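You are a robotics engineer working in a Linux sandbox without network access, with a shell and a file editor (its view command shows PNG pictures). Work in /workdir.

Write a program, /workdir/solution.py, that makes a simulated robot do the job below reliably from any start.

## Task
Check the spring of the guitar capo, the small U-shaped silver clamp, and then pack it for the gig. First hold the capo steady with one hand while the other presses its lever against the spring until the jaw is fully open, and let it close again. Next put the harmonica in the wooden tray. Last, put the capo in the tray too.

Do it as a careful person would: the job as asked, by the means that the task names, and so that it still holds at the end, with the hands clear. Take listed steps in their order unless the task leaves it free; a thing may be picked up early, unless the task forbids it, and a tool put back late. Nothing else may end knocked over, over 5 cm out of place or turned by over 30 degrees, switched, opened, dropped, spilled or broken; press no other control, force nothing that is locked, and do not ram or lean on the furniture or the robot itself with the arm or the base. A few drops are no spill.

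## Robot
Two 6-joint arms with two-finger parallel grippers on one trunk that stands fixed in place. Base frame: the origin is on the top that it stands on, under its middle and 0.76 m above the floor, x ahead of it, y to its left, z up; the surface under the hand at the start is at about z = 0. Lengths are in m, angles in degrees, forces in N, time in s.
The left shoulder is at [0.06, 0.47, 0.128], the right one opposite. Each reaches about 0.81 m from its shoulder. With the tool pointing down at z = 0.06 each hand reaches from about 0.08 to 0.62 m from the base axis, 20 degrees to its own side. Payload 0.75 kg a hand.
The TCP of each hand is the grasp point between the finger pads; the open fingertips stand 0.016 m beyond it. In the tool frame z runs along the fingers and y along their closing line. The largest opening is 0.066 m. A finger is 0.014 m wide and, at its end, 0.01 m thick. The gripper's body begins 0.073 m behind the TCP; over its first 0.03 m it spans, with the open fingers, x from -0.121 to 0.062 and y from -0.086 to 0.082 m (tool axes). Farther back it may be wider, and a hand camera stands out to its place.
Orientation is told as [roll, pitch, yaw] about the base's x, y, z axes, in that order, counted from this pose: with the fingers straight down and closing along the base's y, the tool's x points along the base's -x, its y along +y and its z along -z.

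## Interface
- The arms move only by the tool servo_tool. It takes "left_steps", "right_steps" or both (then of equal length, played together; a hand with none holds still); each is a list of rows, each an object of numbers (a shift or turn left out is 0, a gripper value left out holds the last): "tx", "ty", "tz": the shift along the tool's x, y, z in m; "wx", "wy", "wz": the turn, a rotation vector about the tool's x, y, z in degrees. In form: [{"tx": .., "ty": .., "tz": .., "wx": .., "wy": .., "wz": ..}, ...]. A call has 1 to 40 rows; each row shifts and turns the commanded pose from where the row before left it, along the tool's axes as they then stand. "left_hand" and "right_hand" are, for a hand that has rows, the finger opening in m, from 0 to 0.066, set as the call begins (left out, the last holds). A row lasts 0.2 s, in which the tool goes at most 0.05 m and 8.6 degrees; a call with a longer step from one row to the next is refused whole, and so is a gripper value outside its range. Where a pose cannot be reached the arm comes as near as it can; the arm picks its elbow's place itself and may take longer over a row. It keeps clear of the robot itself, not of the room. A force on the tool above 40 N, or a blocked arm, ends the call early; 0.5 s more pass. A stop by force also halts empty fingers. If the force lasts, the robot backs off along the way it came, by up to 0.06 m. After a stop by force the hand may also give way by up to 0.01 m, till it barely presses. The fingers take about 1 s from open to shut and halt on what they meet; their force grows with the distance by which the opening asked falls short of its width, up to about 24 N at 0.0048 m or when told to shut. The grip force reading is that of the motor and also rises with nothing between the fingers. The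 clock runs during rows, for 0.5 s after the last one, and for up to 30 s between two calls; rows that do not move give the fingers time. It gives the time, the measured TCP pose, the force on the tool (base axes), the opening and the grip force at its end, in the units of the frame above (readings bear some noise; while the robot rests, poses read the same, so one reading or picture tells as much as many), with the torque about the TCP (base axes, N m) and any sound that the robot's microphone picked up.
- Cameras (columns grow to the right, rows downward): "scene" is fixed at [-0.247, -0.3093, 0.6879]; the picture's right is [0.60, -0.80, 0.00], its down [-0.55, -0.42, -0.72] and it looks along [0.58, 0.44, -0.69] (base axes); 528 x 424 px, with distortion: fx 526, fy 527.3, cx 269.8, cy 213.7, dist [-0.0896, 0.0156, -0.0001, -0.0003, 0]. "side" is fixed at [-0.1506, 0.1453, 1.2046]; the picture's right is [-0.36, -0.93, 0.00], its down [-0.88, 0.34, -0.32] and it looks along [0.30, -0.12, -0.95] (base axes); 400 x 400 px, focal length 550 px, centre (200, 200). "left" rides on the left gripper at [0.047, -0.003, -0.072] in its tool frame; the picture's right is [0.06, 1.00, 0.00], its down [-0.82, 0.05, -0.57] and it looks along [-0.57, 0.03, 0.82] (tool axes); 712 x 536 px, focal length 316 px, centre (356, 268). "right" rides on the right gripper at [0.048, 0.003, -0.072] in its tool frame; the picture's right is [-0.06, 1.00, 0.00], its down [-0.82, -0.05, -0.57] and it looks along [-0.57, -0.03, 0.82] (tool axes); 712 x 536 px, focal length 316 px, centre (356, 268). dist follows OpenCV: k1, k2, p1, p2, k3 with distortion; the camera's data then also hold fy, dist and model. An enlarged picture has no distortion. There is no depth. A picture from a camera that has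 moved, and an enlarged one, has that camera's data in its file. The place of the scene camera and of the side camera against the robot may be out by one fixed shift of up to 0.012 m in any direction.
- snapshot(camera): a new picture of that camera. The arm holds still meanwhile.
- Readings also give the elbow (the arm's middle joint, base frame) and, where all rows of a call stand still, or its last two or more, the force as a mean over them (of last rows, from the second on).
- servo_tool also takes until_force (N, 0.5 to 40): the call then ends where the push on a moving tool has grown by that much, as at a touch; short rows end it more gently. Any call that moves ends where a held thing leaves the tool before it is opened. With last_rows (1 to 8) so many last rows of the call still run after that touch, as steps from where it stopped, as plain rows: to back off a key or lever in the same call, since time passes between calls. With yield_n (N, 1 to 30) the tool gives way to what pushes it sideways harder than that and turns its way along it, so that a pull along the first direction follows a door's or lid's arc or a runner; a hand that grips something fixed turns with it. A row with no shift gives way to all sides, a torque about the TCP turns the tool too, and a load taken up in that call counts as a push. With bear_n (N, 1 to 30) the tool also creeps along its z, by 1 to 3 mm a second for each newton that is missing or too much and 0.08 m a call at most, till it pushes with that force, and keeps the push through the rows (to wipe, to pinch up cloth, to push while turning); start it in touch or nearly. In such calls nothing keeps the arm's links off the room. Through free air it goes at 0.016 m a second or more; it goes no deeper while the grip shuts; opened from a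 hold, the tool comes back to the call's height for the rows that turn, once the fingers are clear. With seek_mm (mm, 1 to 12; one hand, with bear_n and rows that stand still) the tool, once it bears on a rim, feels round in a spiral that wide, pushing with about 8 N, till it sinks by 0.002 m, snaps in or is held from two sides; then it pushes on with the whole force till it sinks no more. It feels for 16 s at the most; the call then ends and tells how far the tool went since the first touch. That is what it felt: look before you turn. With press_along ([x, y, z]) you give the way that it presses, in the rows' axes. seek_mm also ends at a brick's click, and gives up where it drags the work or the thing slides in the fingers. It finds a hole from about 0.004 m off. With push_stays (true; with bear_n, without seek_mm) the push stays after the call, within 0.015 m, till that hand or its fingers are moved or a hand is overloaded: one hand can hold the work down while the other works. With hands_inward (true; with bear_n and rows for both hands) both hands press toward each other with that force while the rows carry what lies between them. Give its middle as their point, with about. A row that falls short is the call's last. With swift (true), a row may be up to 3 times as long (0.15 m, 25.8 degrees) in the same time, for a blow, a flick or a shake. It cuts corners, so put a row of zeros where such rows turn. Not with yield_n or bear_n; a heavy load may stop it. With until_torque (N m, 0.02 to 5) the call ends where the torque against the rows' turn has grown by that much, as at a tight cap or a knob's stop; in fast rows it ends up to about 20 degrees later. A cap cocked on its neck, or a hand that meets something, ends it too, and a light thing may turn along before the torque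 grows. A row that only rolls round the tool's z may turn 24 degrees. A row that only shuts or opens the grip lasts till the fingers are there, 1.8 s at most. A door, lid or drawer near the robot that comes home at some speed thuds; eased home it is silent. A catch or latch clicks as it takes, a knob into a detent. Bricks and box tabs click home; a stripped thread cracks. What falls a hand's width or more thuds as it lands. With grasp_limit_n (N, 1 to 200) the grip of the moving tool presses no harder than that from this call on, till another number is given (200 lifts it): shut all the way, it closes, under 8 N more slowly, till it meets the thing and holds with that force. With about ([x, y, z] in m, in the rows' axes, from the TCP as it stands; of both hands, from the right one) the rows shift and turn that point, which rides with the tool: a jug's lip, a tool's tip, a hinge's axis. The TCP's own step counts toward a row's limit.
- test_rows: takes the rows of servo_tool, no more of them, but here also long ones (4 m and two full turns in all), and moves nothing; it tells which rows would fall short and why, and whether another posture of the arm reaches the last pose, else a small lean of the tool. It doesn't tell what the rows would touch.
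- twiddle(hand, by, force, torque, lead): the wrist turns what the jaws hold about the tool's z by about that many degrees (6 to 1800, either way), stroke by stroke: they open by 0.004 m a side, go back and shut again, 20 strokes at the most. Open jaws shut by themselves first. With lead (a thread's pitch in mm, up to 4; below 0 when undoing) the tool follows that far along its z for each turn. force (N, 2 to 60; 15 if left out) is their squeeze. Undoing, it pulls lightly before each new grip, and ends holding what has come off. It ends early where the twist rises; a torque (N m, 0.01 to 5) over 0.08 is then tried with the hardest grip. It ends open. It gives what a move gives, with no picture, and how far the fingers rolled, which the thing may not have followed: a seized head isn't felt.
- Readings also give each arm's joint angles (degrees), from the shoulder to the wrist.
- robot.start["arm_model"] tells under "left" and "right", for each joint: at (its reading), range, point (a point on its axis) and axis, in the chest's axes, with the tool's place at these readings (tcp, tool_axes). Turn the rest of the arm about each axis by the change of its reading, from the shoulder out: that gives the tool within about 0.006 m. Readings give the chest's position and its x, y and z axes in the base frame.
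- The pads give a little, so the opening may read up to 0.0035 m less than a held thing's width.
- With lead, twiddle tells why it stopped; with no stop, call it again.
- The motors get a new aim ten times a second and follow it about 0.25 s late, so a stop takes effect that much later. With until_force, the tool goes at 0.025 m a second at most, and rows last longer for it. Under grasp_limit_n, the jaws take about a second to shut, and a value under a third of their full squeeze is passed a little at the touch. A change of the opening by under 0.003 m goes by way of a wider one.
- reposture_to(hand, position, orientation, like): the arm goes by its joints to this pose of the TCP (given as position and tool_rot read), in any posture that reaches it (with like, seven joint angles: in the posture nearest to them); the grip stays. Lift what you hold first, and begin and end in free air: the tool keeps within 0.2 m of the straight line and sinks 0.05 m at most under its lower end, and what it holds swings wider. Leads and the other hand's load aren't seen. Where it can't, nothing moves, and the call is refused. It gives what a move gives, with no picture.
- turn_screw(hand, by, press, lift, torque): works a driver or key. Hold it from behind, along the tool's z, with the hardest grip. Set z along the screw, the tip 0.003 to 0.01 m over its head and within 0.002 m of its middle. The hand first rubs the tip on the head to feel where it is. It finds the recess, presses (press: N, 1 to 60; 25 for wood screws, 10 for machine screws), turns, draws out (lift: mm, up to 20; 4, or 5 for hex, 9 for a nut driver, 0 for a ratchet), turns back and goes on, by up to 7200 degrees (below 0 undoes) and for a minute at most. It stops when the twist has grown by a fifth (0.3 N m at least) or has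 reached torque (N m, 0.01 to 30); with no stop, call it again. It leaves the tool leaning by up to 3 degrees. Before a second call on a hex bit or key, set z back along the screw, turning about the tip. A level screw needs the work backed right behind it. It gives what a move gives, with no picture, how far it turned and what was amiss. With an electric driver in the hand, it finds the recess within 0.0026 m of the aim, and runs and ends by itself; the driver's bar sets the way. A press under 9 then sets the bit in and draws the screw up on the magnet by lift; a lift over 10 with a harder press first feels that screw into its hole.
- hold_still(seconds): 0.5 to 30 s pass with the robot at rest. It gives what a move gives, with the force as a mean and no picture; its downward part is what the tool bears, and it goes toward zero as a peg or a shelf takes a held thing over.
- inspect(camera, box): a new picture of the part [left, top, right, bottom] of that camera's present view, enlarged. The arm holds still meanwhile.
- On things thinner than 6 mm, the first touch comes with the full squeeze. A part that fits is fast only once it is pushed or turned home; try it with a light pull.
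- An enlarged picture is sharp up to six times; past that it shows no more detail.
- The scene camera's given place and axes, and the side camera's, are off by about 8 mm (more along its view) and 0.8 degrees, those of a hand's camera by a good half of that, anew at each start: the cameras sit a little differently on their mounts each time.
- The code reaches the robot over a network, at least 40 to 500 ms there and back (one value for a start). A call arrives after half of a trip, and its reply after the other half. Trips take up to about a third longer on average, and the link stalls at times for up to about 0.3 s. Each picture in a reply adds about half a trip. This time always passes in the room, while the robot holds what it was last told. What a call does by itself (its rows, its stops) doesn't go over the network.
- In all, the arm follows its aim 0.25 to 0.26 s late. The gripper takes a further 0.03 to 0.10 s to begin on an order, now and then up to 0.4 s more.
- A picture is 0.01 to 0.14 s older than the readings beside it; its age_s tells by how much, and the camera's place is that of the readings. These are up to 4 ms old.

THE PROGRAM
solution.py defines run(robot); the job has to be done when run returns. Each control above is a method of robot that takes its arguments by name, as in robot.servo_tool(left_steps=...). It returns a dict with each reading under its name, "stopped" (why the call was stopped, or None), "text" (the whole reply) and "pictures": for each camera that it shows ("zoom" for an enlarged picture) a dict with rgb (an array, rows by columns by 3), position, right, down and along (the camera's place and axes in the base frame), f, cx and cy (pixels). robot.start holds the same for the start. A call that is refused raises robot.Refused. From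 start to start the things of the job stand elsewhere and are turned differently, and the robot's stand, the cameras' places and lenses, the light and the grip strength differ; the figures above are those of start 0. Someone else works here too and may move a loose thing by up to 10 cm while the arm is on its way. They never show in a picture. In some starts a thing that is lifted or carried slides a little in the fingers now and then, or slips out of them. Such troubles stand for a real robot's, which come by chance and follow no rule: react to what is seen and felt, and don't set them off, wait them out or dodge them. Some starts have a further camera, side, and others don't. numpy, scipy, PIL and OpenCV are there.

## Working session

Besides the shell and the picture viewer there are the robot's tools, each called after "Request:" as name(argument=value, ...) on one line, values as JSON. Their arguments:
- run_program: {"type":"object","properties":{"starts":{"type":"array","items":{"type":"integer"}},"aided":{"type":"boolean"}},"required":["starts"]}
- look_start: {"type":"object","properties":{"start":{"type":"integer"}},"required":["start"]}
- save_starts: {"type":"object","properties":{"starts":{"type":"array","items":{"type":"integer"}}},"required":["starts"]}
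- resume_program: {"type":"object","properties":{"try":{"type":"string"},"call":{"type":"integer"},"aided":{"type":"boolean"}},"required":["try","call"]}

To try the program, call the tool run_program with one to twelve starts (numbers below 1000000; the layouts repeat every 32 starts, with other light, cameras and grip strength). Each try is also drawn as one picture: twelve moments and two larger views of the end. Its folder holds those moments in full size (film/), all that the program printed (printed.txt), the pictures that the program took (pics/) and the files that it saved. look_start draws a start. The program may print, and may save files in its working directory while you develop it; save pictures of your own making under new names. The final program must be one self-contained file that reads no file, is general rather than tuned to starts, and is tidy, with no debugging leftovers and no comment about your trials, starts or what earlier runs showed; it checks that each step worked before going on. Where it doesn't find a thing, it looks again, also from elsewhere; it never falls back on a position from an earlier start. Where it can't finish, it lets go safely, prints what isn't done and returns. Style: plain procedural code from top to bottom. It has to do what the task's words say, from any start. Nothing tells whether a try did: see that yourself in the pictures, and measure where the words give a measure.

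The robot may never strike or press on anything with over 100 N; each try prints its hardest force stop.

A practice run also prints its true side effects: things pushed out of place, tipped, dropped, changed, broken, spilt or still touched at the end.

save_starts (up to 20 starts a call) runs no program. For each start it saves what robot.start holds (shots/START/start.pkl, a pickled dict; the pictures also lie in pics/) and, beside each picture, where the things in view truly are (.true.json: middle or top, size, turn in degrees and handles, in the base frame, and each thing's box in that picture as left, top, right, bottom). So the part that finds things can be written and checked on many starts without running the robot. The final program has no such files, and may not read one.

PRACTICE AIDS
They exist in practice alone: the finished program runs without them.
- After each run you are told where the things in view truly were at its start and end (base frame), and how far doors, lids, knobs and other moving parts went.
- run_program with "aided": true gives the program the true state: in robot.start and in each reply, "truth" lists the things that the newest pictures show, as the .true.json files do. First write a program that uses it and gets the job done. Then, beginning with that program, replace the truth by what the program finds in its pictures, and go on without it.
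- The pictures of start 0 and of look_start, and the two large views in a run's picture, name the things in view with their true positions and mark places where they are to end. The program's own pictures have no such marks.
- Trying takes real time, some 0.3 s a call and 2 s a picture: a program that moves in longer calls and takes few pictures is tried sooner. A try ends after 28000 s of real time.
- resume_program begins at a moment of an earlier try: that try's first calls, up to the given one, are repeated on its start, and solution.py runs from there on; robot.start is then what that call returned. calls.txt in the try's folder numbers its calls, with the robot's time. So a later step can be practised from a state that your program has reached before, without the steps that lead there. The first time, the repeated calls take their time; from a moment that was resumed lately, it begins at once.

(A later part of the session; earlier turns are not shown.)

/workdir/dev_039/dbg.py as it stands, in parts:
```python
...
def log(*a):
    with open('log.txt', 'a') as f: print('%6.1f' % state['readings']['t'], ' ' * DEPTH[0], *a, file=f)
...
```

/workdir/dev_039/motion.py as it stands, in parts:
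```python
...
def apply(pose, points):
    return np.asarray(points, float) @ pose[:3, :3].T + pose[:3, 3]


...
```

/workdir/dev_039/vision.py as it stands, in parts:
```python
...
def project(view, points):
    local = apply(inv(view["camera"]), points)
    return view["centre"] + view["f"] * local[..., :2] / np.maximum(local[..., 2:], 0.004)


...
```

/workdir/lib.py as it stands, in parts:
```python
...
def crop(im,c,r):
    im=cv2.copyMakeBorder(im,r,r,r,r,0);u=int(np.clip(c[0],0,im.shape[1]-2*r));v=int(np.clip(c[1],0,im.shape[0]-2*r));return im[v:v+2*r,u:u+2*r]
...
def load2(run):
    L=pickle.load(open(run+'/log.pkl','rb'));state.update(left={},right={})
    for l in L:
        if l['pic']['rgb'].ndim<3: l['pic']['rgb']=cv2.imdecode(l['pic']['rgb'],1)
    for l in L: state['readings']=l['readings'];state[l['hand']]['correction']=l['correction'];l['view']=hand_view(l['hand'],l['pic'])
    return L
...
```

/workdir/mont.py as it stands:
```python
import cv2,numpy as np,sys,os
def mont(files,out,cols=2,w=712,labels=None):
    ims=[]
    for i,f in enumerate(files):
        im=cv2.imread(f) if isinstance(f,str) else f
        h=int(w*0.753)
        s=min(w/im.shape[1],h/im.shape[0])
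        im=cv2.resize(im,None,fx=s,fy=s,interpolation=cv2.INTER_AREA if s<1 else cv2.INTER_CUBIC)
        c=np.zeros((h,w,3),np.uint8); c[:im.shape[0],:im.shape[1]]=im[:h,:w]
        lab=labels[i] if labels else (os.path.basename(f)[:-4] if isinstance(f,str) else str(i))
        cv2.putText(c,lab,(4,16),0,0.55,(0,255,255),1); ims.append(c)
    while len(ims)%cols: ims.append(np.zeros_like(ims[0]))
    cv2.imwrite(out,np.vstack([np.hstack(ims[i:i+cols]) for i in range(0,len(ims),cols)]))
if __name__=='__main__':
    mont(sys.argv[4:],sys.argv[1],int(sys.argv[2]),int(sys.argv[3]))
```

```bash
cd /workdir; python rep.py 040 | grep -v "^   m t:\|press first" ; sed -n '/> pack left/,$p' runs/040_start43/log.txt | cut -c1-165 | head -130
```

```text
runs/040_start43 | t 624.0 search 13 downF 9 enter 1 enterF 0 trayF 0 setdown 1 seenF 1 jaw ['24.3', '0.12']
    199.3 STOPPED stopped in row 7 (left hand): the held thing left the tool; the commanded pose is now the measur
runs/040_start45 | t 296.6 search 6 downF 2 enter 1 enterF 0 trayF 0 setdown 2 seenF 0 jaw ['25.0', '0.90']
runs/040_start47 | t 281.3 search 5 downF 1 enter 1 enterF 0 trayF 0 setdown 2 seenF 0 jaw ['25.9', '0.37']
runs/040_start48 | t 274.3 search 4 downF 0 enter 1 enterF 0 trayF 0 setdown 2 seenF 0 jaw ['23.9', '0.71']
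runs/040_start49 | t 257.3 search 4 downF 0 enter 1 enterF 0 trayF 0 setdown 2 seenF 0 jaw ['25.7', '1.02']
runs/040_start50 | t 298.8 search 5 downF 1 enter 1 enterF 0 trayF 0 setdown 2 seenF 0 jaw ['25.8', '0.47']
runs/040_start51 | t 412.6 search 5 downF 0 enter 1 enterF 0 trayF 0 setdown 3 seenF 0 jaw ['None', '25.0', '0.01']
runs/040_start53 | t 233.1 search 4 downF 0 enter 1 enterF 0 trayF 0 setdown 2 seenF 0 jaw ['24.1', '0.05']
runs/040_start55 | t 267.4 search 4 downF 0 enter 1 enterF 0 trayF 0 setdown 2 seenF 0 jaw ['25.7', '1.21']
runs/040_start56 | t 311.6 search 6 downF 1 enter 1 enterF 0 trayF 0 setdown 2 seenF 0 jaw ['25.2', '1.29']
    196.0 STOPPED stopped in row 7 (left hand): the held thing left the tool; the commanded pose is now the measur
 148.8  > pack left harmonica ..
 148.8   > pick_up left harmonica
 148.8    > search left harmonica
 154.9     move left [180 250 230] err [-0.7  1.   3.5] 0.9 F [  6 -11   4] open 0.0658 R 
 154.9     FIT 16 harmonica (253.5 304.0 -2.7 | -0.2 -0.0 109.2) jaw 0.0 m 0.94 s 1.00 TRUE [0.235, 0.306, 0.011] 108.0 -0.0
 154.9    < search (251.4 303.1 0.0 | 0.0 0.0 109.2)
 154.9    > choose_grip left harmonica
 154.9    < choose_grip (-3.6 0.0 24.5 | 180.0 0.0 -0.0)
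 154.9    > come_down left harmonica (-3.6 0.0 24.5 | 180.0 0.0 -0.0)
 162.7     fingers left 0.0500 0.05 0.0
 162.7     move left [253 300 117] err [-0.1  0.9 -2.4] 0.6 F [ 0 -1  7] open 0.05 R 
 162.7     FIT 17 harmonica (243.9 303.4 -4.7 | 0.1 -0.0 106.9) jaw 0.0 m 0.93 s 1.00 TRUE [0.235, 0.306, 0.011] 108.0 -0.0
 162.7     FIT 17 harmonica (244.0 303.6 -4.1 | -0.1 -0.1 107.0) jaw -0.0 m 0.93 s 1.00 TRUE [0.235, 0.306, 0.011] 108.0 -0.0
 165.4     move left [245 301  67] err [ 0.8 -0.2  0.5] 0.3 F [ 1 -1  7] open 0.05 R 
 165.4     FIT 18 harmonica (288.8 329.8 9.2 | -0.1 0.4 83.8) jaw 0.0 m 0.26 s 0.77 TRUE [0.287, 0.384, 0.011] 100.0 -0.0
 165.4     FIT 18 harmonica (247.1 304.5 0.6 | -0.0 -0.0 105.3) jaw 0.0 m 0.09 s 1.00 TRUE [0.287, 0.384, 0.011] 100.0 -0.0
 165.4    < come_down False
 168.4    fingers left 0.0420 0.0418 0.1
 168.4    > search left harmonica
 170.4     move left [245 300 120] err [-1.4  0.8  0.4] 0.6 F [  2  -2 -10] open 0.0418 R 
 175.3     fingers left 0.0660 0.066 0.1
 175.3     move left [214 304 230] err [-0.  -0.5  0.6] 0.4 F [ 3 -2 -9] open 0.066 R 
 175.3     FIT 19 harmonica (300.9 388.1 2.9 | -0.9 0.6 101.2) jaw -0.0 m 0.83 s 0.77 TRUE [0.287, 0.384, 0.011] 100.0 -0.0
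 175.3    < search (298.2 390.1 0.0 | 0.0 0.0 101.2)
 175.3    > choose_grip left harmonica
 175.3    < choose_grip (-3.6 0.0 24.5 | 180.0 0.0 -0.0)
 175.3    > come_down left harmonica (-3.6 0.0 24.5 | 180.0 0.0 -0.0)
 183.9     fingers left 0.0500 0.0501 0.1
 183.9     move left [299 387 118] err [-1.3 -0.8 -2.1] 0.6 F [-1 -1  6] open 0.0501 R 
 183.9     FIT 20 harmonica (294.3 387.2 -2.4 | -0.3 -0.7 99.8) jaw -0.0 m 0.89 s 1.00 TRUE [0.287, 0.384, 0.011] 100.0 -0.0
 183.9     FIT 20 harmonica (294.2 387.1 -3.6 | -0.1 -0.4 99.8) jaw -0.0 m 0.90 s 1.00 TRUE [0.287, 0.384, 0.011] 100.0 -0.0
 186.5     move left [295 383  67] err [ 0.7 -0.5  1. ] 0.2 F [0 0 8] open 0.0501 R 
 186.5     FIT 21 harmonica (291.6 383.9 -3.0 | 0.1 -0.9 99.1) jaw -0.0 m 0.95 s 1.00 TRUE [0.287, 0.384, 0.011] 100.0 -0.0
 186.5     FIT 21 harmonica (291.7 383.9 -3.1 | -0.1 -0.6 99.2) jaw -0.0 m 0.94 s 1.00 TRUE [0.287, 0.384, 0.011] 100.0 -0.0
 189.0     fingers left 0.0420 0.0419 0.1
 189.0     move left [292 380  41] err [ 0.2  0.9 -0.6] 0.4 F [0 2 7] open 0.0419 R 
 189.0     FIT 22 harmonica (289.8 382.0 -1.9 | -0.1 -1.0 98.9) jaw -0.0 m 0.96 s 1.00 TRUE [0.287, 0.384, 0.011] 100.0 -0.0
 189.0     FIT 22 harmonica (289.8 381.9 -2.1 | -0.0 -0.7 98.9) jaw -0.0 m 0.96 s 1.00 TRUE [0.287, 0.384, 0.011] 100.0 -0.0
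 191.4     move left [290 378  23] err [ 0.6 -0.6  1. ] 0.2 F [2 0 7] open 0.0419 R 
 191.4    < come_down True
 193.8    fingers left 0.0000 0.0275 32.9
 196.1    move left [290 377  54] err [ 0.1 -0.1  0.1] 0.2 F [  1   0 -12] open 0.0275 R 
 196.1    > measure_held left
 196.1     FIT 23 harmonica (289.8 382.8 28.7 | -0.1 0.2 98.9) jaw -0.0 m 0.98 s 0.79 TRUE [0.288, 0.383, 0.04] 100.0 -0.0
 196.1     FIT 23 harmonica (289.9 382.3 27.7 | -0.1 0.7 99.0) jaw -0.0 m 0.99 s 0.79 TRUE [0.288, 0.383, 0.04] 100.0 -0.0
 196.1     FIT 23 harmonica (290.0 381.4 28.3 | -0.0 -2.0 99.1) jaw -0.0 m 0.94 s 0.80 TRUE [0.288, 0.383, 0.04] 100.0 -0.0
 196.1     FIT 23 harmonica (288.8 386.1 23.7 | -1.0 18.8 99.3) jaw -0.0 m 0.89 s 0.71 TRUE [0.288, 0.383, 0.04] 100.0 -0.0
 196.1     FIT 23 harmonica (289.8 385.5 26.6 | 0.1 -11.6 99.9) jaw 0.0 m 0.81 s 0.83 TRUE [0.288, 0.383, 0.04] 100.0 -0.0
 196.1    < measure_held True held (-5.6 0.0 25.1 | -179.9 -0.1 0.1)
 196.1   < pick_up True
 196.1   > put_in_tray left ..
 199.3    STOPPED stopped in row 7 (left hand): the held thing left the tool; the commanded pose is now the measured one
 199.3    move left [291 377 130] err [-0.5 -0.2  0.5] 0.3 F [-3  1 -2] open 0.0001 R 
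 199.3   < put_in_tray False
 199.3   > pick_up left harmonica
 199.3    > search left harmonica
 204.3     fingers left 0.0660 0.0658 0.0
 204.3     move left [259 382 230] err [-1.6  0.7  1. ] 0.6 F [ 1  0 -9] open 0.0658 R 
 204.3     FIT 24 harmonica (253.7 381.0 2.4 | -0.4 -0.3 96.6) jaw -0.0 m 0.69 s 1.00 TRUE [0.233, 0.37, 0.014] 96.0 -0.0
 208.3     move left [180 250 230] err [ 0.8 -0.3 -3.5] 0.9 F [-3 10 -6] open 0.0658 R 
 208.3     FIT 25 harmonica (261.7 367.0 -7.9 | 0.1 0.8 96.1) jaw 0.0 m 0.60 s 0.68 TRUE [0.233, 0.37, 0.014] 96.0 -0.0
 211.7     move left [ 80 250 230] err [ 1.1 -0.7  3.4] 0.9 F [  2 -11   4] open 0.0658 R 
 211.7     FIT 26 harmonica (151.4 438.3 9.1 | 0.1 0.8 90.6) jaw 0.0 m 0.58 s 0.87 TRUE [0.233, 0.37, 0.014] 96.0 -0.0
 215.9     move left [300 250 230] err [ 1.  -0.9 -4.1] 0.8 F [-9  7 -6] open 0.0658 R 
 215.9     FIT 27 harmonica (554.4 336.1 -2.1 | 0.6 0.0 60.9) jaw -0.0 m 0.60 s 1.00 TRUE [0.233, 0.37, 0.014] 96.0 -0.0
 219.7     move left [180  80 230] err [-1.5 -1.2 -1.1] 0.6 F [-3 16 -8] open 0.0658 R 
 219.7     FIT 28 harmonica (317.9 38.1 7.0 | -0.9 0.7 97.3) jaw 0.0 m 0.54 s 1.00 TRUE [0.233, 0.37, 0.014] 96.0 -0.0
 223.5     move left [370 100 230] err [ 1.   1.5 -0.5] 0.5 F [-14  18 -11] open 0.0658 R 
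 223.5     FIT 29 harmonica (334.4 -41.2 5.0 | -0.1 0.0 111.8) jaw 0.0 m 0.24 s 1.00 TRUE [0.233, 0.37, 0.014] 96.0 -0.0
 228.9     move left [210 400 230] err [0.3 2.2 1.6] 1.5 F [ 9 -5  5] open 0.0658 R 
 228.9     FIT 30 harmonica (256.6 383.6 -8.8 | 2.3 0.6 96.6) jaw -0.0 m 0.77 s 1.00 TRUE [0.233, 0.37, 0.014] 96.0 -0.0
 232.1     move left [261 372 230] err [-0.3 -0.1 -4.2] 1.1 F [-9  4 -6] open 0.0658 R 
 232.1     FIT 31 harmonica (252.7 383.0 3.2 | -1.5 -0.1 96.6) jaw -0.0 m 0.64 s 1.00 TRUE [0.233, 0.37, 0.014] 96.0 -0.0
 235.9     move left [182 240 230] err [-0.7  0.1 -0.7] 0.4 F [-4 10 -4] open 0.0658 R 
 235.9     FIT 32 harmonica (159.7 463.4 3.5 | 0.1 -0.1 91.4) jaw -0.0 m 0.59 s 1.00 TRUE [0.233, 0.37, 0.014] 96.0 -0.0
 239.0     move left [ 82 240 230] err [0.7 0.3 2.7] 1.0 F [  2 -12   4] open 0.0658 R 
 239.0     FIT 33 harmonica (257.3 366.5 -6.5 | 1.3 0.5 97.8) jaw -0.0 m 0.70 s 1.00 TRUE [0.233, 0.37, 0.014] 96.0 -0.0
 243.0     move left [302 240 230] err [ 0.5  0.5 -5.6] 0.6 F [-10   8  -8] open 0.0658 R 
 243.0     FIT 34 harmonica (558.9 399.7 6.2 | -0.1 -0.3 89.2) jaw -0.0 m 0.71 s 1.00 TRUE [0.233, 0.37, 0.014] 96.0 -0.0
 246.8     move left [182  70 230] err [-0.  -0.6 -0.5] 0.5 F [-5 15 -7] open 0.0658 R 
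 246.8     FIT 35 harmonica (262.2 16.9 -1.2 | 0.1 0.0 91.9) jaw -0.0 m 0.64 s 1.00 TRUE [0.233, 0.37, 0.014] 96.0 -0.0
 250.6     move left [372  90 230] err [ 1.5  0.2 -1. ] 0.6 F [-16  19 -12] open 0.0658 R 
 250.6     FIT 36 harmonica (528.7 172.2 -2.7 | -0.1 0.0 94.5) jaw -0.0 m 0.54 s 1.00 TRUE [0.233, 0.37, 0.014] 96.0 -0.0
 256.4     move left [212 390 230] err [-0.8  1.7  1.4] 1.4 F [ 8 -5  4] open 0.0658 R 
 256.4     FIT 37 harmonica (257.6 384.1 -14.5 | 2.2 -0.4 96.4) jaw 0.0 m 0.77 s 1.00 TRUE [0.233, 0.37, 0.014] 96.0 -0.0
 256.4    < search (262.3 383.2 0.0 | 0.0 0.0 96.4)
 256.4    > choose_grip left harmonica
 256.4    < choose_grip (-3.6 0.0 24.5 | 180.0 0.0 -0.0)
 256.4    > come_down left harmonica (-3.6 0.0 24.5 | 180.0 0.0 -0.0)
 264.8     fingers left 0.0500 0.0501 0.0
 264.8     move left [263 380 117] err [-0.8 -0.4 -2.7] 0.9 F [-1 -1  7] open 0.0501 R 
 264.8     FIT 38 harmonica (242.4 370.7 -23.5 | -0.3 -0.9 87.1) jaw -0.0 m 0.69 s 1.00 TRUE [0.233, 0.37, 0.014] 96.0 -0.0
 264.8     FIT 38 harmonica (257.8 376.8 1.9 | -0.0 -0.0 96.2) jaw -0.0 m 0.48 s 1.00 TRUE [0.233, 0.37, 0.014] 96.0 -0.0
 264.8    < come_down False
 267.8    fingers left 0.0420 0.0417 0.0
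 267.8    > search left harmonica
 269.4     move left [262 380 120] err [-0.1  1.   0.7] 0.4 F [  2  -3 -10] open 0.0417 R 
 274.7     fingers left 0.0660 0.0662 0.0
 274.7     move left [232 383 230] err [-0.5  0.1 -0.3] 0.4 F [ 3  0 -7] open 0.0662 R 
 274.7     FIT 39 harmonica (255.8 382.2 -9.2 | 1.4 -0.3 96.2) jaw -0.0 m 0.78 s 1.00 TRUE [0.233, 0.37, 0.014] 96.0 -0.0
 279.1     move left [180 250 230] err [ 1.2 -0.  -2.4] 0.9 F [-5  9 -5] open 0.0662 R 
 279.1     FIT 40 harmonica (255.4 365.4 6.7 | -0.2 -0.9 97.0) jaw -0.0 m 0.64 s 0.68 TRUE [0.233, 0.37, 0.014] 96.0 -0.0
 282.6     move left [ 80 250 230] err [ 0.5 -0.3  2.1] 0.8 F [ 2 -9  2] open 0.0662 R 
 282.6     FIT 41 harmonica (151.5 436.7 9.0 | -0.0 0.6 90.7) jaw -0.0 m 0.57 s 0.87 TRUE [0.233, 0.37, 0.014] 96.0 -0.0
 286.9     move left [300 250 230] err [-0.3 -0.9 -4.4] 0.8 F [-9  8 -7] open 0.0662 R 
 286.9     FIT 42 harmonica (567.5 398.5 0.4 | -0.0 0.4 87.7) jaw -0.0 m 0.73 s 0.67 TRUE [0.233, 0.37, 0.014] 96.0 -0.0
 290.8     move left [180  80 230] err [ 0.2 -0.4 -1.6] 0.8 F [-4 14 -8] open 0.0662 R 
 290.8     FIT 43 harmonica (315.2 39.4 11.1 | -0.9 1.1 96.4) jaw -0.0 m 0.56 s 1.00 TRUE [0.233, 0.37, 0.014] 96.0 -0.0
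 294.6     move left [370 100 230] err [ 1.6  0.3 -1.2] 0.2 F [-16  16 -10] open 0.0662 R 
 294.6     FIT 44 harmonica (334.0 45.7 3.9 | 0.5 0.1 80.5) jaw -0.0 m 0.28 s 1.00 TRUE [0.233, 0.37, 0.014] 96.0 -0.0
 300.0     move left [210 400 230] err [-0.6  1.5  2.5] 1.2 F [ 8 -5  5] open 0.0662 R 
 300.0     FIT 45 harmonica (256.8 384.1 -9.8 | 2.3 0.1 96.5) jaw -0.0 m 0.77 s 1.00 TRUE [0.233, 0.37, 0.014] 96.0 -0.0
 303.4     move left [234 373 230] err [ 0.3 -1.  -4. ] 1.1 F [-5  3 -3] open 0.0662 R 
 303.4     FIT 46 harmonica (255.1 382.0 -9.3 | 0.8 -0.1 96.2) jaw -0.0 m 0.77 s 1.00 TRUE [0.233, 0.37, 0.014] 96.0 -0.0
 303.4    < search (256.2 381.2 0.0 | 0.0 0.0 96.2)
 303.4    > choose_grip left harmonica
 303.4    < choose_grip (-3.6 0.0 24.5 | 180.0 0.0 -0.0)
 303.4    > come_down left harmonica (-3.6 0.0 24.5 | 180.0 0.0 -0.0)
 312.0     fingers left 0.0500 0.0499 0.1
 312.0     move left [257 378 117] err [ 0.2 -1.1  1.3] 0.5 F [-1 -1  6] open 0.0499 R 
 312.0     FIT 47 harmonica (243.1 370.9 -14.3 | -0.3 -0.5 87.7) jaw -0.0 m 0.59 s 1.00 TRUE [0.233, 0.37, 0.014] 96.0 -0.0
 312.0     FIT 47 harmonica (258.2 376.3 0.9 | 0.1 -0.0 96.2) jaw -0.0 m 0.48 s 1.00 TRUE [0.233, 0.37, 0.014] 96.0 -0.0
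 312.0    < come_down False
 315.0    fingers left 0.0420 0.0419 0.1
 315.0    > search left harmonica
 320.2     fingers left 0.0660 0.0659 0.1
 320.2     move left [226 381 230] err [-1.5  1.   1.1] 0.8 F [ 3  0 -8] open 0.0659 R 
 320.2     FIT 48 harmonica (256.4 382.1 -10.2 | 2.7 -0.1 96.7) jaw 0.0 m 0.77 s 1.00 TRUE [0.233, 0.37, 0.014] 96.0 -0.0
 324.0     move left [180 250 230] err [ 0.7 -0.9 -3.1] 0.9 F [-4 10 -5] open 0.0659 R 
 324.0     FIT 49 harmonica (255.6 365.9 5.3 | 0.9 -0.4 97.0) jaw -0.0 m 0.64 s 0.68 TRUE [0.233, 0.37, 0.014] 96.0 -0.0
```

```bash
cd /workdir && cat v.py; python v.py runs/040_start43 "[23,24,30,38]" 2 712
```

```text
import sys
exec(open('lib.py').read())
L=load2(sys.argv[1]); idx=eval(sys.argv[2]) if len(sys.argv)>2 else range(len(L))
cols=int(sys.argv[3]) if len(sys.argv)>3 else 2; w=int(sys.argv[4]) if len(sys.argv)>4 else 712
mont([drawfit(L[i]) for i in idx],'pics/m.png',cols,w,[f"{i%len(L)} {L[i]['hand']}" for i in idx])
```

View /workdir/pics/m.png

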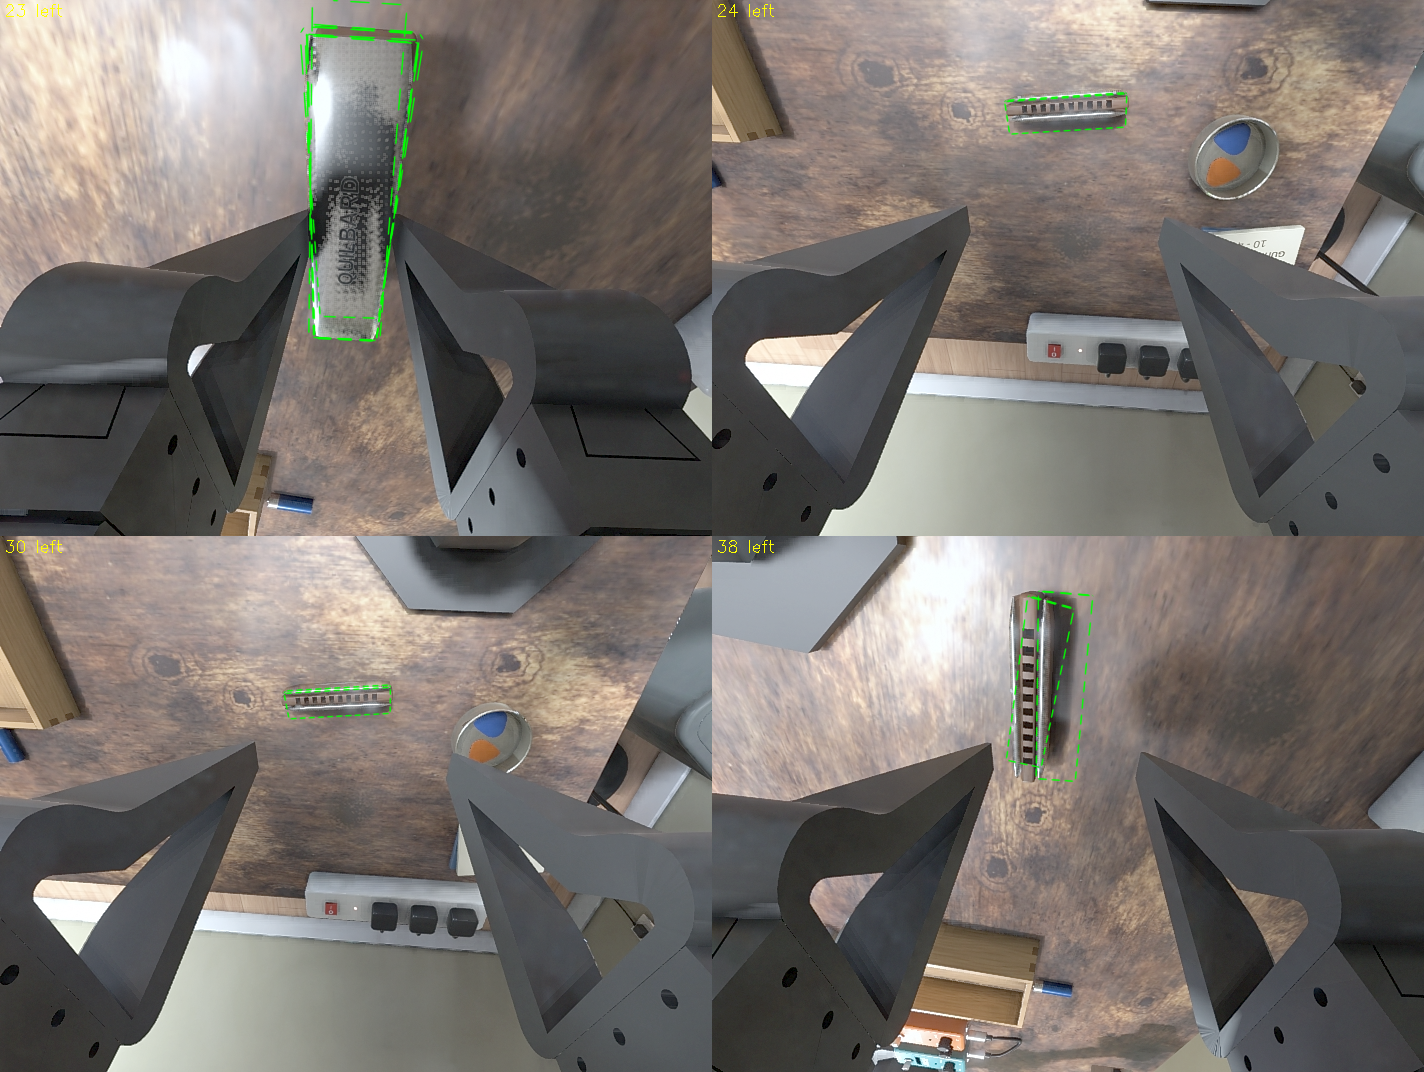

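```bash
cd /workdir && for f in runs/0[234][0-9]_start*/log.txt; do awk -v f=$f '/STOPPED.*left the tool/{getline n; s=$0; print f, substr(n,1,90); want=1; next} want&&/FIT/{i=index($0,"TRUE"); if(i){print "       ->", substr($0,i); want=0}}' $f; done 2>/dev/null | cut -c1-150 | head -70
```

```text
runs/020_start6/log.txt  111.1    SOUND heard: thud
runs/021_start6/log.txt  142.8    move right [ 419 -102  120] err [  0.2  -0.4 -85.6] 0.0 F [1 1 2] open 0.0
       -> TRUE [0.403, -0.106, 0.006] -6.0 -0.0
runs/022_start6/log.txt   76.0    move right [408 -79 120] err [  0.    0.1 -81.2] 0.0 F [0 1 2] open 0.0
       -> TRUE [0.385, -0.079, 0.006] -40.0 -0.0
runs/022_start6/log.txt  219.1    move right [ 418 -105  120] err [ -0.1  -0.2 -82.6] 0.1 F [2 3 2] open 0.0
       -> TRUE [0.399, -0.115, 0.006] -7.0 -0.0
runs/036_start6/log.txt  334.3    fingers right 0.0000 0.0 25.9
       -> TRUE [0.279, -0.003, 0.012] -6.0 -0.0
runs/036_start6/log.txt  392.8     move right [285   7 120] err [  0.1  -0.2 -25. ] 0.0 F [4 7 4] open 0.0 R 
       -> TRUE [0.286, 0.049, 0.012] -116.0 -0.0
runs/037_start31/log.txt  166.9    move left [245 195  52] err [-0.5 -0.1  0.4] 0.5 F [1 0 1] open 0.0002 R 
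       -> TRUE [0.237, 0.195, 0.011] 137.0 -0.0
runs/038_start70/log.txt  228.1     move right [258  24  88] err [ 164.5 -177.4    5. ] 123.3 F [9 7 3] open 0.0 R 
       -> TRUE [0.406, -0.166, 0.006] -2.0 -0.0
runs/039_start2/log.txt  251.7    move left [167 355  56] err [0.3 0.3 0.8] 0.6 F [ 0 -1 -2] open 0.0002 R 
       -> TRUE [0.159, 0.352, 0.011] -69.0 -0.0
runs/040_start43/log.txt  199.3    move left [291 377 130] err [-0.5 -0.2  0.5] 0.3 F [-3  1 -2] open 0.0001 R 
       -> TRUE [0.233, 0.37, 0.014] 96.0 -0.0
runs/040_start56/log.txt  196.0    move left [267 327  55] err [-0.2  1.   0.5] 0.2 F [-1  1 -1] open 0.0001 R 
       -> TRUE [0.269, 0.331, 0.011] -81.0 -0.0
```

```bash
cd /workdir && cat lib.py | head -60
```

```text
import pickle,glob,os,time
for _f in ('motion','vision','models','find','pick','job'):
    if os.path.exists(f'/workdir/dev/{_f}.py'): exec(open(f'/workdir/dev/{_f}.py').read())
np.set_printoptions(precision=4,suppress=True,linewidth=200)
from mont import mont
def draw(rgb,view,pose,pieces,col=(0,255,0),k=1,im=None,gamma=0.7):
    if im is None: im=cv2.resize((255*(rgb[...,::-1]/255.)**gamma).astype(np.uint8),None,fx=k,fy=k,interpolation=cv2.INTER_CUBIC)
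    a=(project(view,apply(pose,pieces[:,:3]-0.6*pieces[:,3:6]))+.5)*k-.5;b=(project(view,apply(pose,pieces[:,:3]+0.6*pieces[:,3:6]))+.5)*k-.5
    for p,q in zip(a,b): cv2.line(im,tuple(np.int32(np.clip(p,-1e4,1e4)*16).tolist()),tuple(np.int32(np.clip(q,-1e4,1e4)*16).tolist()),col,1,cv2.LINE_AA,4)
    return im
def crop(im,c,r):
    im=cv2.copyMakeBorder(im,r,r,r,r,0);u=int(np.clip(c[0],0,im.shape[1]-2*r));v=int(np.clip(c[1],0,im.shape[0]-2*r));return im[v:v+2*r,u:u+2*r]
def tool_of(r,h): return tool_frame(r[h+'_position'],r[h+'_tool_rot'])
def load(run):
    L=pickle.load(open(run+'/log.pkl','rb'));state.update(left={},right={})
    for l in L:
        if 'correction' not in state[l['hand']]: state['readings']=l['readings'];calibrate(l['hand'],l['pic'])
    for l in L: state['readings']=l['readings'];l['view']=hand_view(l['hand'],l['pic'])
    return L
def tr(l,name):
    for x in l['truth']:
        if x['name']==name and 'centre' in x: return frame(x['centre'][:2]+[0],[0,0,x['yaw']])
NAMES={'capo':'guitar capo','harmonica':'harmonica','tray':'wooden tray'}
def show(l,shape,pose,angle=0,r=110,k=2,col=(0,255,0)):
    v=l['view'];p=block_edges(shape,apply(inv(pose),v['camera'][:3,3]),angle)
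    im=draw(l['pic']['rgb'],v,pose,p,col,k);return crop(im,project(v,pose[:3,3])*k,r*k)
def load2(run):
    L=pickle.load(open(run+'/log.pkl','rb'));state.update(left={},right={})
    for l in L:
        if l['pic']['rgb'].ndim<3: l['pic']['rgb']=cv2.imdecode(l['pic']['rgb'],1)
    for l in L: state['readings']=l['readings'];state[l['hand']]['correction']=l['correction'];l['view']=hand_view(l['hand'],l['pic'])
    return L
def drawfit(l,k=1,gamma=.6,best=None):
    v=l['view'];im=cv2.resize((255*(l['pic']['rgb'][...,::-1]/255.)**gamma).astype(np.uint8),None,fx=k,fy=k,interpolation=cv2.INTER_CUBIC)
    if l['fits']:
      for sh,_,_,r in l['fits']:
        im=draw(None,v,r[0],block_edges(sh,apply(inv(r[0]),v['camera'][:3,3]),r[1]),k=k,im=im)
    return im
```

```bash
cd /workdir && cat > slips.py <<'E'
import glob,re
for f in sorted(glob.glob('runs/0*_start*/log.txt')):
    grip={};n={}
    for line in open(f):
        m=re.match(r'\s*([\d.]+)\s+fingers (\w+) ([\d.]+) ([\d.]+) ([\d.]+)',line)
        if m:
            h=m[2]
            if float(m[3])==0 and float(m[4])>0.005: grip[h]=float(m[1]);n[h]=0
            else: grip.pop(h,None)
        m=re.match(r'\s*([\d.]+)\s+move (\w+) (\[.*?\]) err (\[.*?\]).*open ([\d.]+)',line)
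        if m and m[2] in grip:
            h=m[2];n[h]+=1
            if float(m[5])<0.003:
                print(f[5:-8],h,'dt %.1f'%(float(m[1])-grip[h]),'move#',n[h],m[3],m[4]);grip.pop(h)
E
python slips.py
```

```text
017_start13 left dt 9.3 move# 3 [360 200 200] [   4.2 -160.4  -40.3]
017_start23 left dt 5.3 move# 2 [373   9 166] [ 4.7 -1.2 14.6]
018_start13 left dt 3.2 move# 1 [385 -19 149] [-2.9 -2.4  1.4]
018_start18 left dt 5.7 move# 2 [240 135  95] [-1.   0.5  1.6]
018_start5 left dt 4.3 move# 2 [364  33 133] [ 11.1 -29.8   5.6]
018_start6 right dt 5.7 move# 2 [ 424 -102   70] [-0.6  0.3  1.5]
018_start6 right dt 6.2 move# 2 [457 -77  80] [-2.  -0.2  1. ]
018_start6 right dt 2.2 move# 1 [481 -57  42] [-2.  -0.3 -3.8]
018_start6 right dt 5.6 move# 2 [486 -59  70] [-0.7 -0.6  2. ]
020_start6 right dt 10.9 move# 3 [410 -60 130] [ 1.2 -6.6  0.1]
021_start6 right dt 2.2 move# 1 [ 420 -102   40] [-1.  -0.3 -7.9]
022_start6 right dt 2.2 move# 1 [408 -78  39] [ 0.2 -0.9 -2.3]
022_start6 right dt 2.2 move# 1 [ 421 -106   41] [-3.1  1.3 -4.2]
036_start6 right dt 5.4 move# 2 [284   7  95] [ 0.3  0.4 -0.6]
037_start31 left dt 2.7 move# 1 [245 195  52] [-0.5 -0.1  0.4]
038_start70 right dt 188.4 move# 6 [258  24  88] [ 164.5 -177.4    5. ]
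039_start2 left dt 2.4 move# 1 [167 355  56] [0.3 0.3 0.8]
040_start43 left dt 5.5 move# 2 [291 377 130] [-0.5 -0.2  0.5]
040_start56 left dt 2.6 move# 1 [267 327  55] [-0.2  1.   0.5]
```

```bash
cd /workdir && grep "FIT.*harmonica" runs/040_start43/log.txt | awk '$5!=""{print}' | sed -n '/FIT 24/,$p' | cut -c1-140 | awk '{k=$3; if(k!=p) print; p=k}' | awk '{x=$5; gsub(/\(/,"",x); if (x>225 && x<275 && $6>350 && $6<400) print}' | head -60; cat > t61.py <<'E'
exec(open('lib.py').read())
L=load2('runs/040_start43')
ims=[]
for i in (24,30,33,38,47,39):
    l=L[i];v=l['view'];p=l['fits'][0][3][0]
    im=cv2.resize((255*(l['pic']['rgb'][...,::-1]/255.)**0.8).astype(np.uint8),None,fx=3,fy=3,interpolation=cv2.INTER_CUBIC)
    r=330 if i in(38,47) else 230
    ims.append(cv2.resize(crop(im,project(v,apply(p,[0,0,0.014]))*3,r),(520,520)))
mont(ims,'pics/m.png',3,520,['']*6)
E
python t61.py
```

```text
 204.3     FIT 24 harmonica (253.7 381.0 2.4 | -0.4 -0.3 96.6) jaw -0.0 m 0.69 s 1.00 TRUE [0.233, 0.37, 0.014] 96.0 -0.0
 208.3     FIT 25 harmonica (261.7 367.0 -7.9 | 0.1 0.8 96.1) jaw 0.0 m 0.60 s 0.68 TRUE [0.233, 0.37, 0.014] 96.0 -0.0
 228.9     FIT 30 harmonica (256.6 383.6 -8.8 | 2.3 0.6 96.6) jaw -0.0 m 0.77 s 1.00 TRUE [0.233, 0.37, 0.014] 96.0 -0.0
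 232.1     FIT 31 harmonica (252.7 383.0 3.2 | -1.5 -0.1 96.6) jaw -0.0 m 0.64 s 1.00 TRUE [0.233, 0.37, 0.014] 96.0 -0.0
 239.0     FIT 33 harmonica (257.3 366.5 -6.5 | 1.3 0.5 97.8) jaw -0.0 m 0.70 s 1.00 TRUE [0.233, 0.37, 0.014] 96.0 -0.0
 256.4     FIT 37 harmonica (257.6 384.1 -14.5 | 2.2 -0.4 96.4) jaw 0.0 m 0.77 s 1.00 TRUE [0.233, 0.37, 0.014] 96.0 -0.0
 264.8     FIT 38 harmonica (242.4 370.7 -23.5 | -0.3 -0.9 87.1) jaw -0.0 m 0.69 s 1.00 TRUE [0.233, 0.37, 0.014] 96.0 -0.0
 274.7     FIT 39 harmonica (255.8 382.2 -9.2 | 1.4 -0.3 96.2) jaw -0.0 m 0.78 s 1.00 TRUE [0.233, 0.37, 0.014] 96.0 -0.0
 279.1     FIT 40 harmonica (255.4 365.4 6.7 | -0.2 -0.9 97.0) jaw -0.0 m 0.64 s 0.68 TRUE [0.233, 0.37, 0.014] 96.0 -0.0
 300.0     FIT 45 harmonica (256.8 384.1 -9.8 | 2.3 0.1 96.5) jaw -0.0 m 0.77 s 1.00 TRUE [0.233, 0.37, 0.014] 96.0 -0.0
 303.4     FIT 46 harmonica (255.1 382.0 -9.3 | 0.8 -0.1 96.2) jaw -0.0 m 0.77 s 1.00 TRUE [0.233, 0.37, 0.014] 96.0 -0.0
 312.0     FIT 47 harmonica (243.1 370.9 -14.3 | -0.3 -0.5 87.7) jaw -0.0 m 0.59 s 1.00 TRUE [0.233, 0.37, 0.014] 96.0 -0.0
 320.2     FIT 48 harmonica (256.4 382.1 -10.2 | 2.7 -0.1 96.7) jaw 0.0 m 0.77 s 1.00 TRUE [0.233, 0.37, 0.014] 96.0 -0.0
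 324.0     FIT 49 harmonica (255.6 365.9 5.3 | 0.9 -0.4 97.0) jaw -0.0 m 0.64 s 0.68 TRUE [0.233, 0.37, 0.014] 96.0 -0.0
 344.6     FIT 54 harmonica (257.4 384.3 -12.7 | 2.1 0.3 96.6) jaw -0.0 m 0.77 s 1.00 TRUE [0.233, 0.37, 0.014] 96.0 -0.0
 348.0     FIT 55 harmonica (256.6 381.5 -12.7 | 1.0 0.1 96.3) jaw 0.0 m 0.80 s 1.00 TRUE [0.233, 0.37, 0.014] 96.0 -0.0
 364.9     FIT 57 harmonica (256.6 382.0 -9.8 | 1.5 -0.0 96.1) jaw -0.0 m 0.79 s 1.00 TRUE [0.233, 0.37, 0.014] 96.0 -0.0
 368.7     FIT 58 harmonica (235.5 370.1 -5.9 | -0.2 0.6 96.2) jaw 0.0 m 0.63 s 1.00 TRUE [0.233, 0.37, 0.014] 96.0 -0.0
 372.1     FIT 59 harmonica (255.5 369.7 -3.0 | 1.4 0.3 98.0) jaw -0.0 m 0.78 s 0.51 TRUE [0.233, 0.37, 0.014] 96.0 -0.0
 389.4     FIT 63 harmonica (257.3 384.2 -13.0 | 2.0 0.3 96.4) jaw 0.0 m 0.79 s 1.00 TRUE [0.233, 0.37, 0.014] 96.0 -0.0
 392.8     FIT 64 harmonica (255.9 381.7 -10.2 | 0.9 -0.0 96.2) jaw -0.0 m 0.79 s 1.00 TRUE [0.233, 0.37, 0.014] 96.0 -0.0
 401.3     FIT 65 harmonica (243.1 373.6 -21.1 | -0.3 -0.1 88.4) jaw 0.0 m 0.68 s 1.00 TRUE [0.233, 0.37, 0.014] 96.0 -0.0
 409.6     FIT 66 harmonica (256.8 381.5 -9.2 | 1.2 -0.1 96.2) jaw -0.0 m 0.73 s 1.00 TRUE [0.233, 0.37, 0.014] 96.0 -0.0
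 413.4     FIT 67 harmonica (234.2 368.5 -3.0 | -0.1 -0.1 96.6) jaw -0.0 m 0.63 s 1.00 TRUE [0.233, 0.37, 0.014] 96.0 -0.0
 434.2     FIT 72 harmonica (257.7 383.7 -12.6 | 2.9 0.6 96.2) jaw 0.0 m 0.78 s 1.00 TRUE [0.233, 0.37, 0.014] 96.0 -0.0
 437.5     FIT 73 harmonica (255.9 381.9 -9.6 | 1.1 -0.1 96.1) jaw -0.0 m 0.78 s 1.00 TRUE [0.233, 0.37, 0.014] 96.0 -0.0
 446.2     FIT 74 harmonica (242.6 363.1 -15.1 | -0.0 -0.2 87.6) jaw -0.0 m 0.61 s 1.00 TRUE [0.233, 0.37, 0.014] 96.0 -0.0
 454.5     FIT 75 harmonica (257.1 382.3 -11.3 | 1.2 0.1 96.3) jaw -0.0 m 0.79 s 1.00 TRUE [0.233, 0.37, 0.014] 96.0 -0.0
 458.4     FIT 76 harmonica (238.3 374.6 -12.5 | 0.1 1.0 96.0) jaw -0.0 m 0.65 s 1.00 TRUE [0.233, 0.37, 0.014] 96.0 -0.0
 461.7     FIT 77 harmonica (255.2 368.3 -2.4 | 0.9 0.1 97.5) jaw 0.0 m 0.75 s 0.55 TRUE [0.233, 0.37, 0.014] 96.0 -0.0
 482.7     FIT 82 harmonica (255.5 381.7 -9.1 | 0.9 -0.1 96.4) jaw -0.0 m 0.78 s 1.00 TRUE [0.233, 0.37, 0.014] 96.0 -0.0
 491.3     FIT 83 harmonica (258.0 375.9 -0.9 | 0.3 0.1 96.1) jaw 0.0 m 0.47 s 1.00 TRUE [0.233, 0.37, 0.014] 96.0 -0.0
 499.6     FIT 84 harmonica (256.9 381.4 -9.4 | 0.9 -0.1 96.5) jaw 0.0 m 0.76 s 1.00 TRUE [0.233, 0.37, 0.014] 96.0 -0.0
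 503.4     FIT 85 harmonica (236.3 370.4 -7.2 | -0.1 0.8 96.4) jaw 0.0 m 0.63 s 1.00 TRUE [0.233, 0.37, 0.014] 96.0 -0.0
 511.1     FIT 87 harmonica (244.0 375.4 -5.4 | 0.3 0.2 95.1) jaw -0.0 m 0.54 s 1.00 TRUE [0.233, 0.37, 0.014] 96.0 -0.0
 524.1     FIT 90 harmonica (256.9 384.2 -10.3 | 2.4 0.2 96.5) jaw -0.0 m 0.75 s 1.00 TRUE [0.233, 0.37, 0.014] 96.0 -0.0
 527.6     FIT 91 harmonica (255.9 381.1 -10.0 | 0.8 0.0 96.3) jaw -0.0 m 0.76 s 1.00 TRUE [0.233, 0.37, 0.014] 96.0 -0.0
 536.2     FIT 92 harmonica (242.8 364.2 -14.5 | -0.1 -0.4 87.5) jaw -0.0 m 0.62 s 1.00 TRUE [0.233, 0.37, 0.014] 96.0 -0.0
 544.5     FIT 93 harmonica (256.8 381.6 -8.1 | 0.7 0.0 96.5) jaw -0.0 m 0.74 s 1.00 TRUE [0.233, 0.37, 0.014] 96.0 -0.0
 548.3     FIT 94 harmonica (235.7 370.4 -6.7 | -0.1 0.7 96.5) jaw 0.0 m 0.63 s 1.00 TRUE [0.233, 0.37, 0.014] 96.0 -0.0
 569.0     FIT 99 harmonica (258.0 384.0 -14.8 | 3.3 0.3 96.4) jaw 0.0 m 0.76 s 1.00 TRUE [0.233, 0.37, 0.014] 96.0 -0.0
 572.3     FIT 100 harmonica (256.2 382.0 -11.5 | 0.9 -0.0 96.2) jaw -0.0 m 0.80 s 1.00 TRUE [0.233, 0.37, 0.014] 96.0 -0.0
 580.9     FIT 101 harmonica (257.6 375.8 -4.1 | 0.1 -0.0 96.0) jaw -0.0 m 0.48 s 1.00 TRUE [0.233, 0.37, 0.014] 96.0 -0.0
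```

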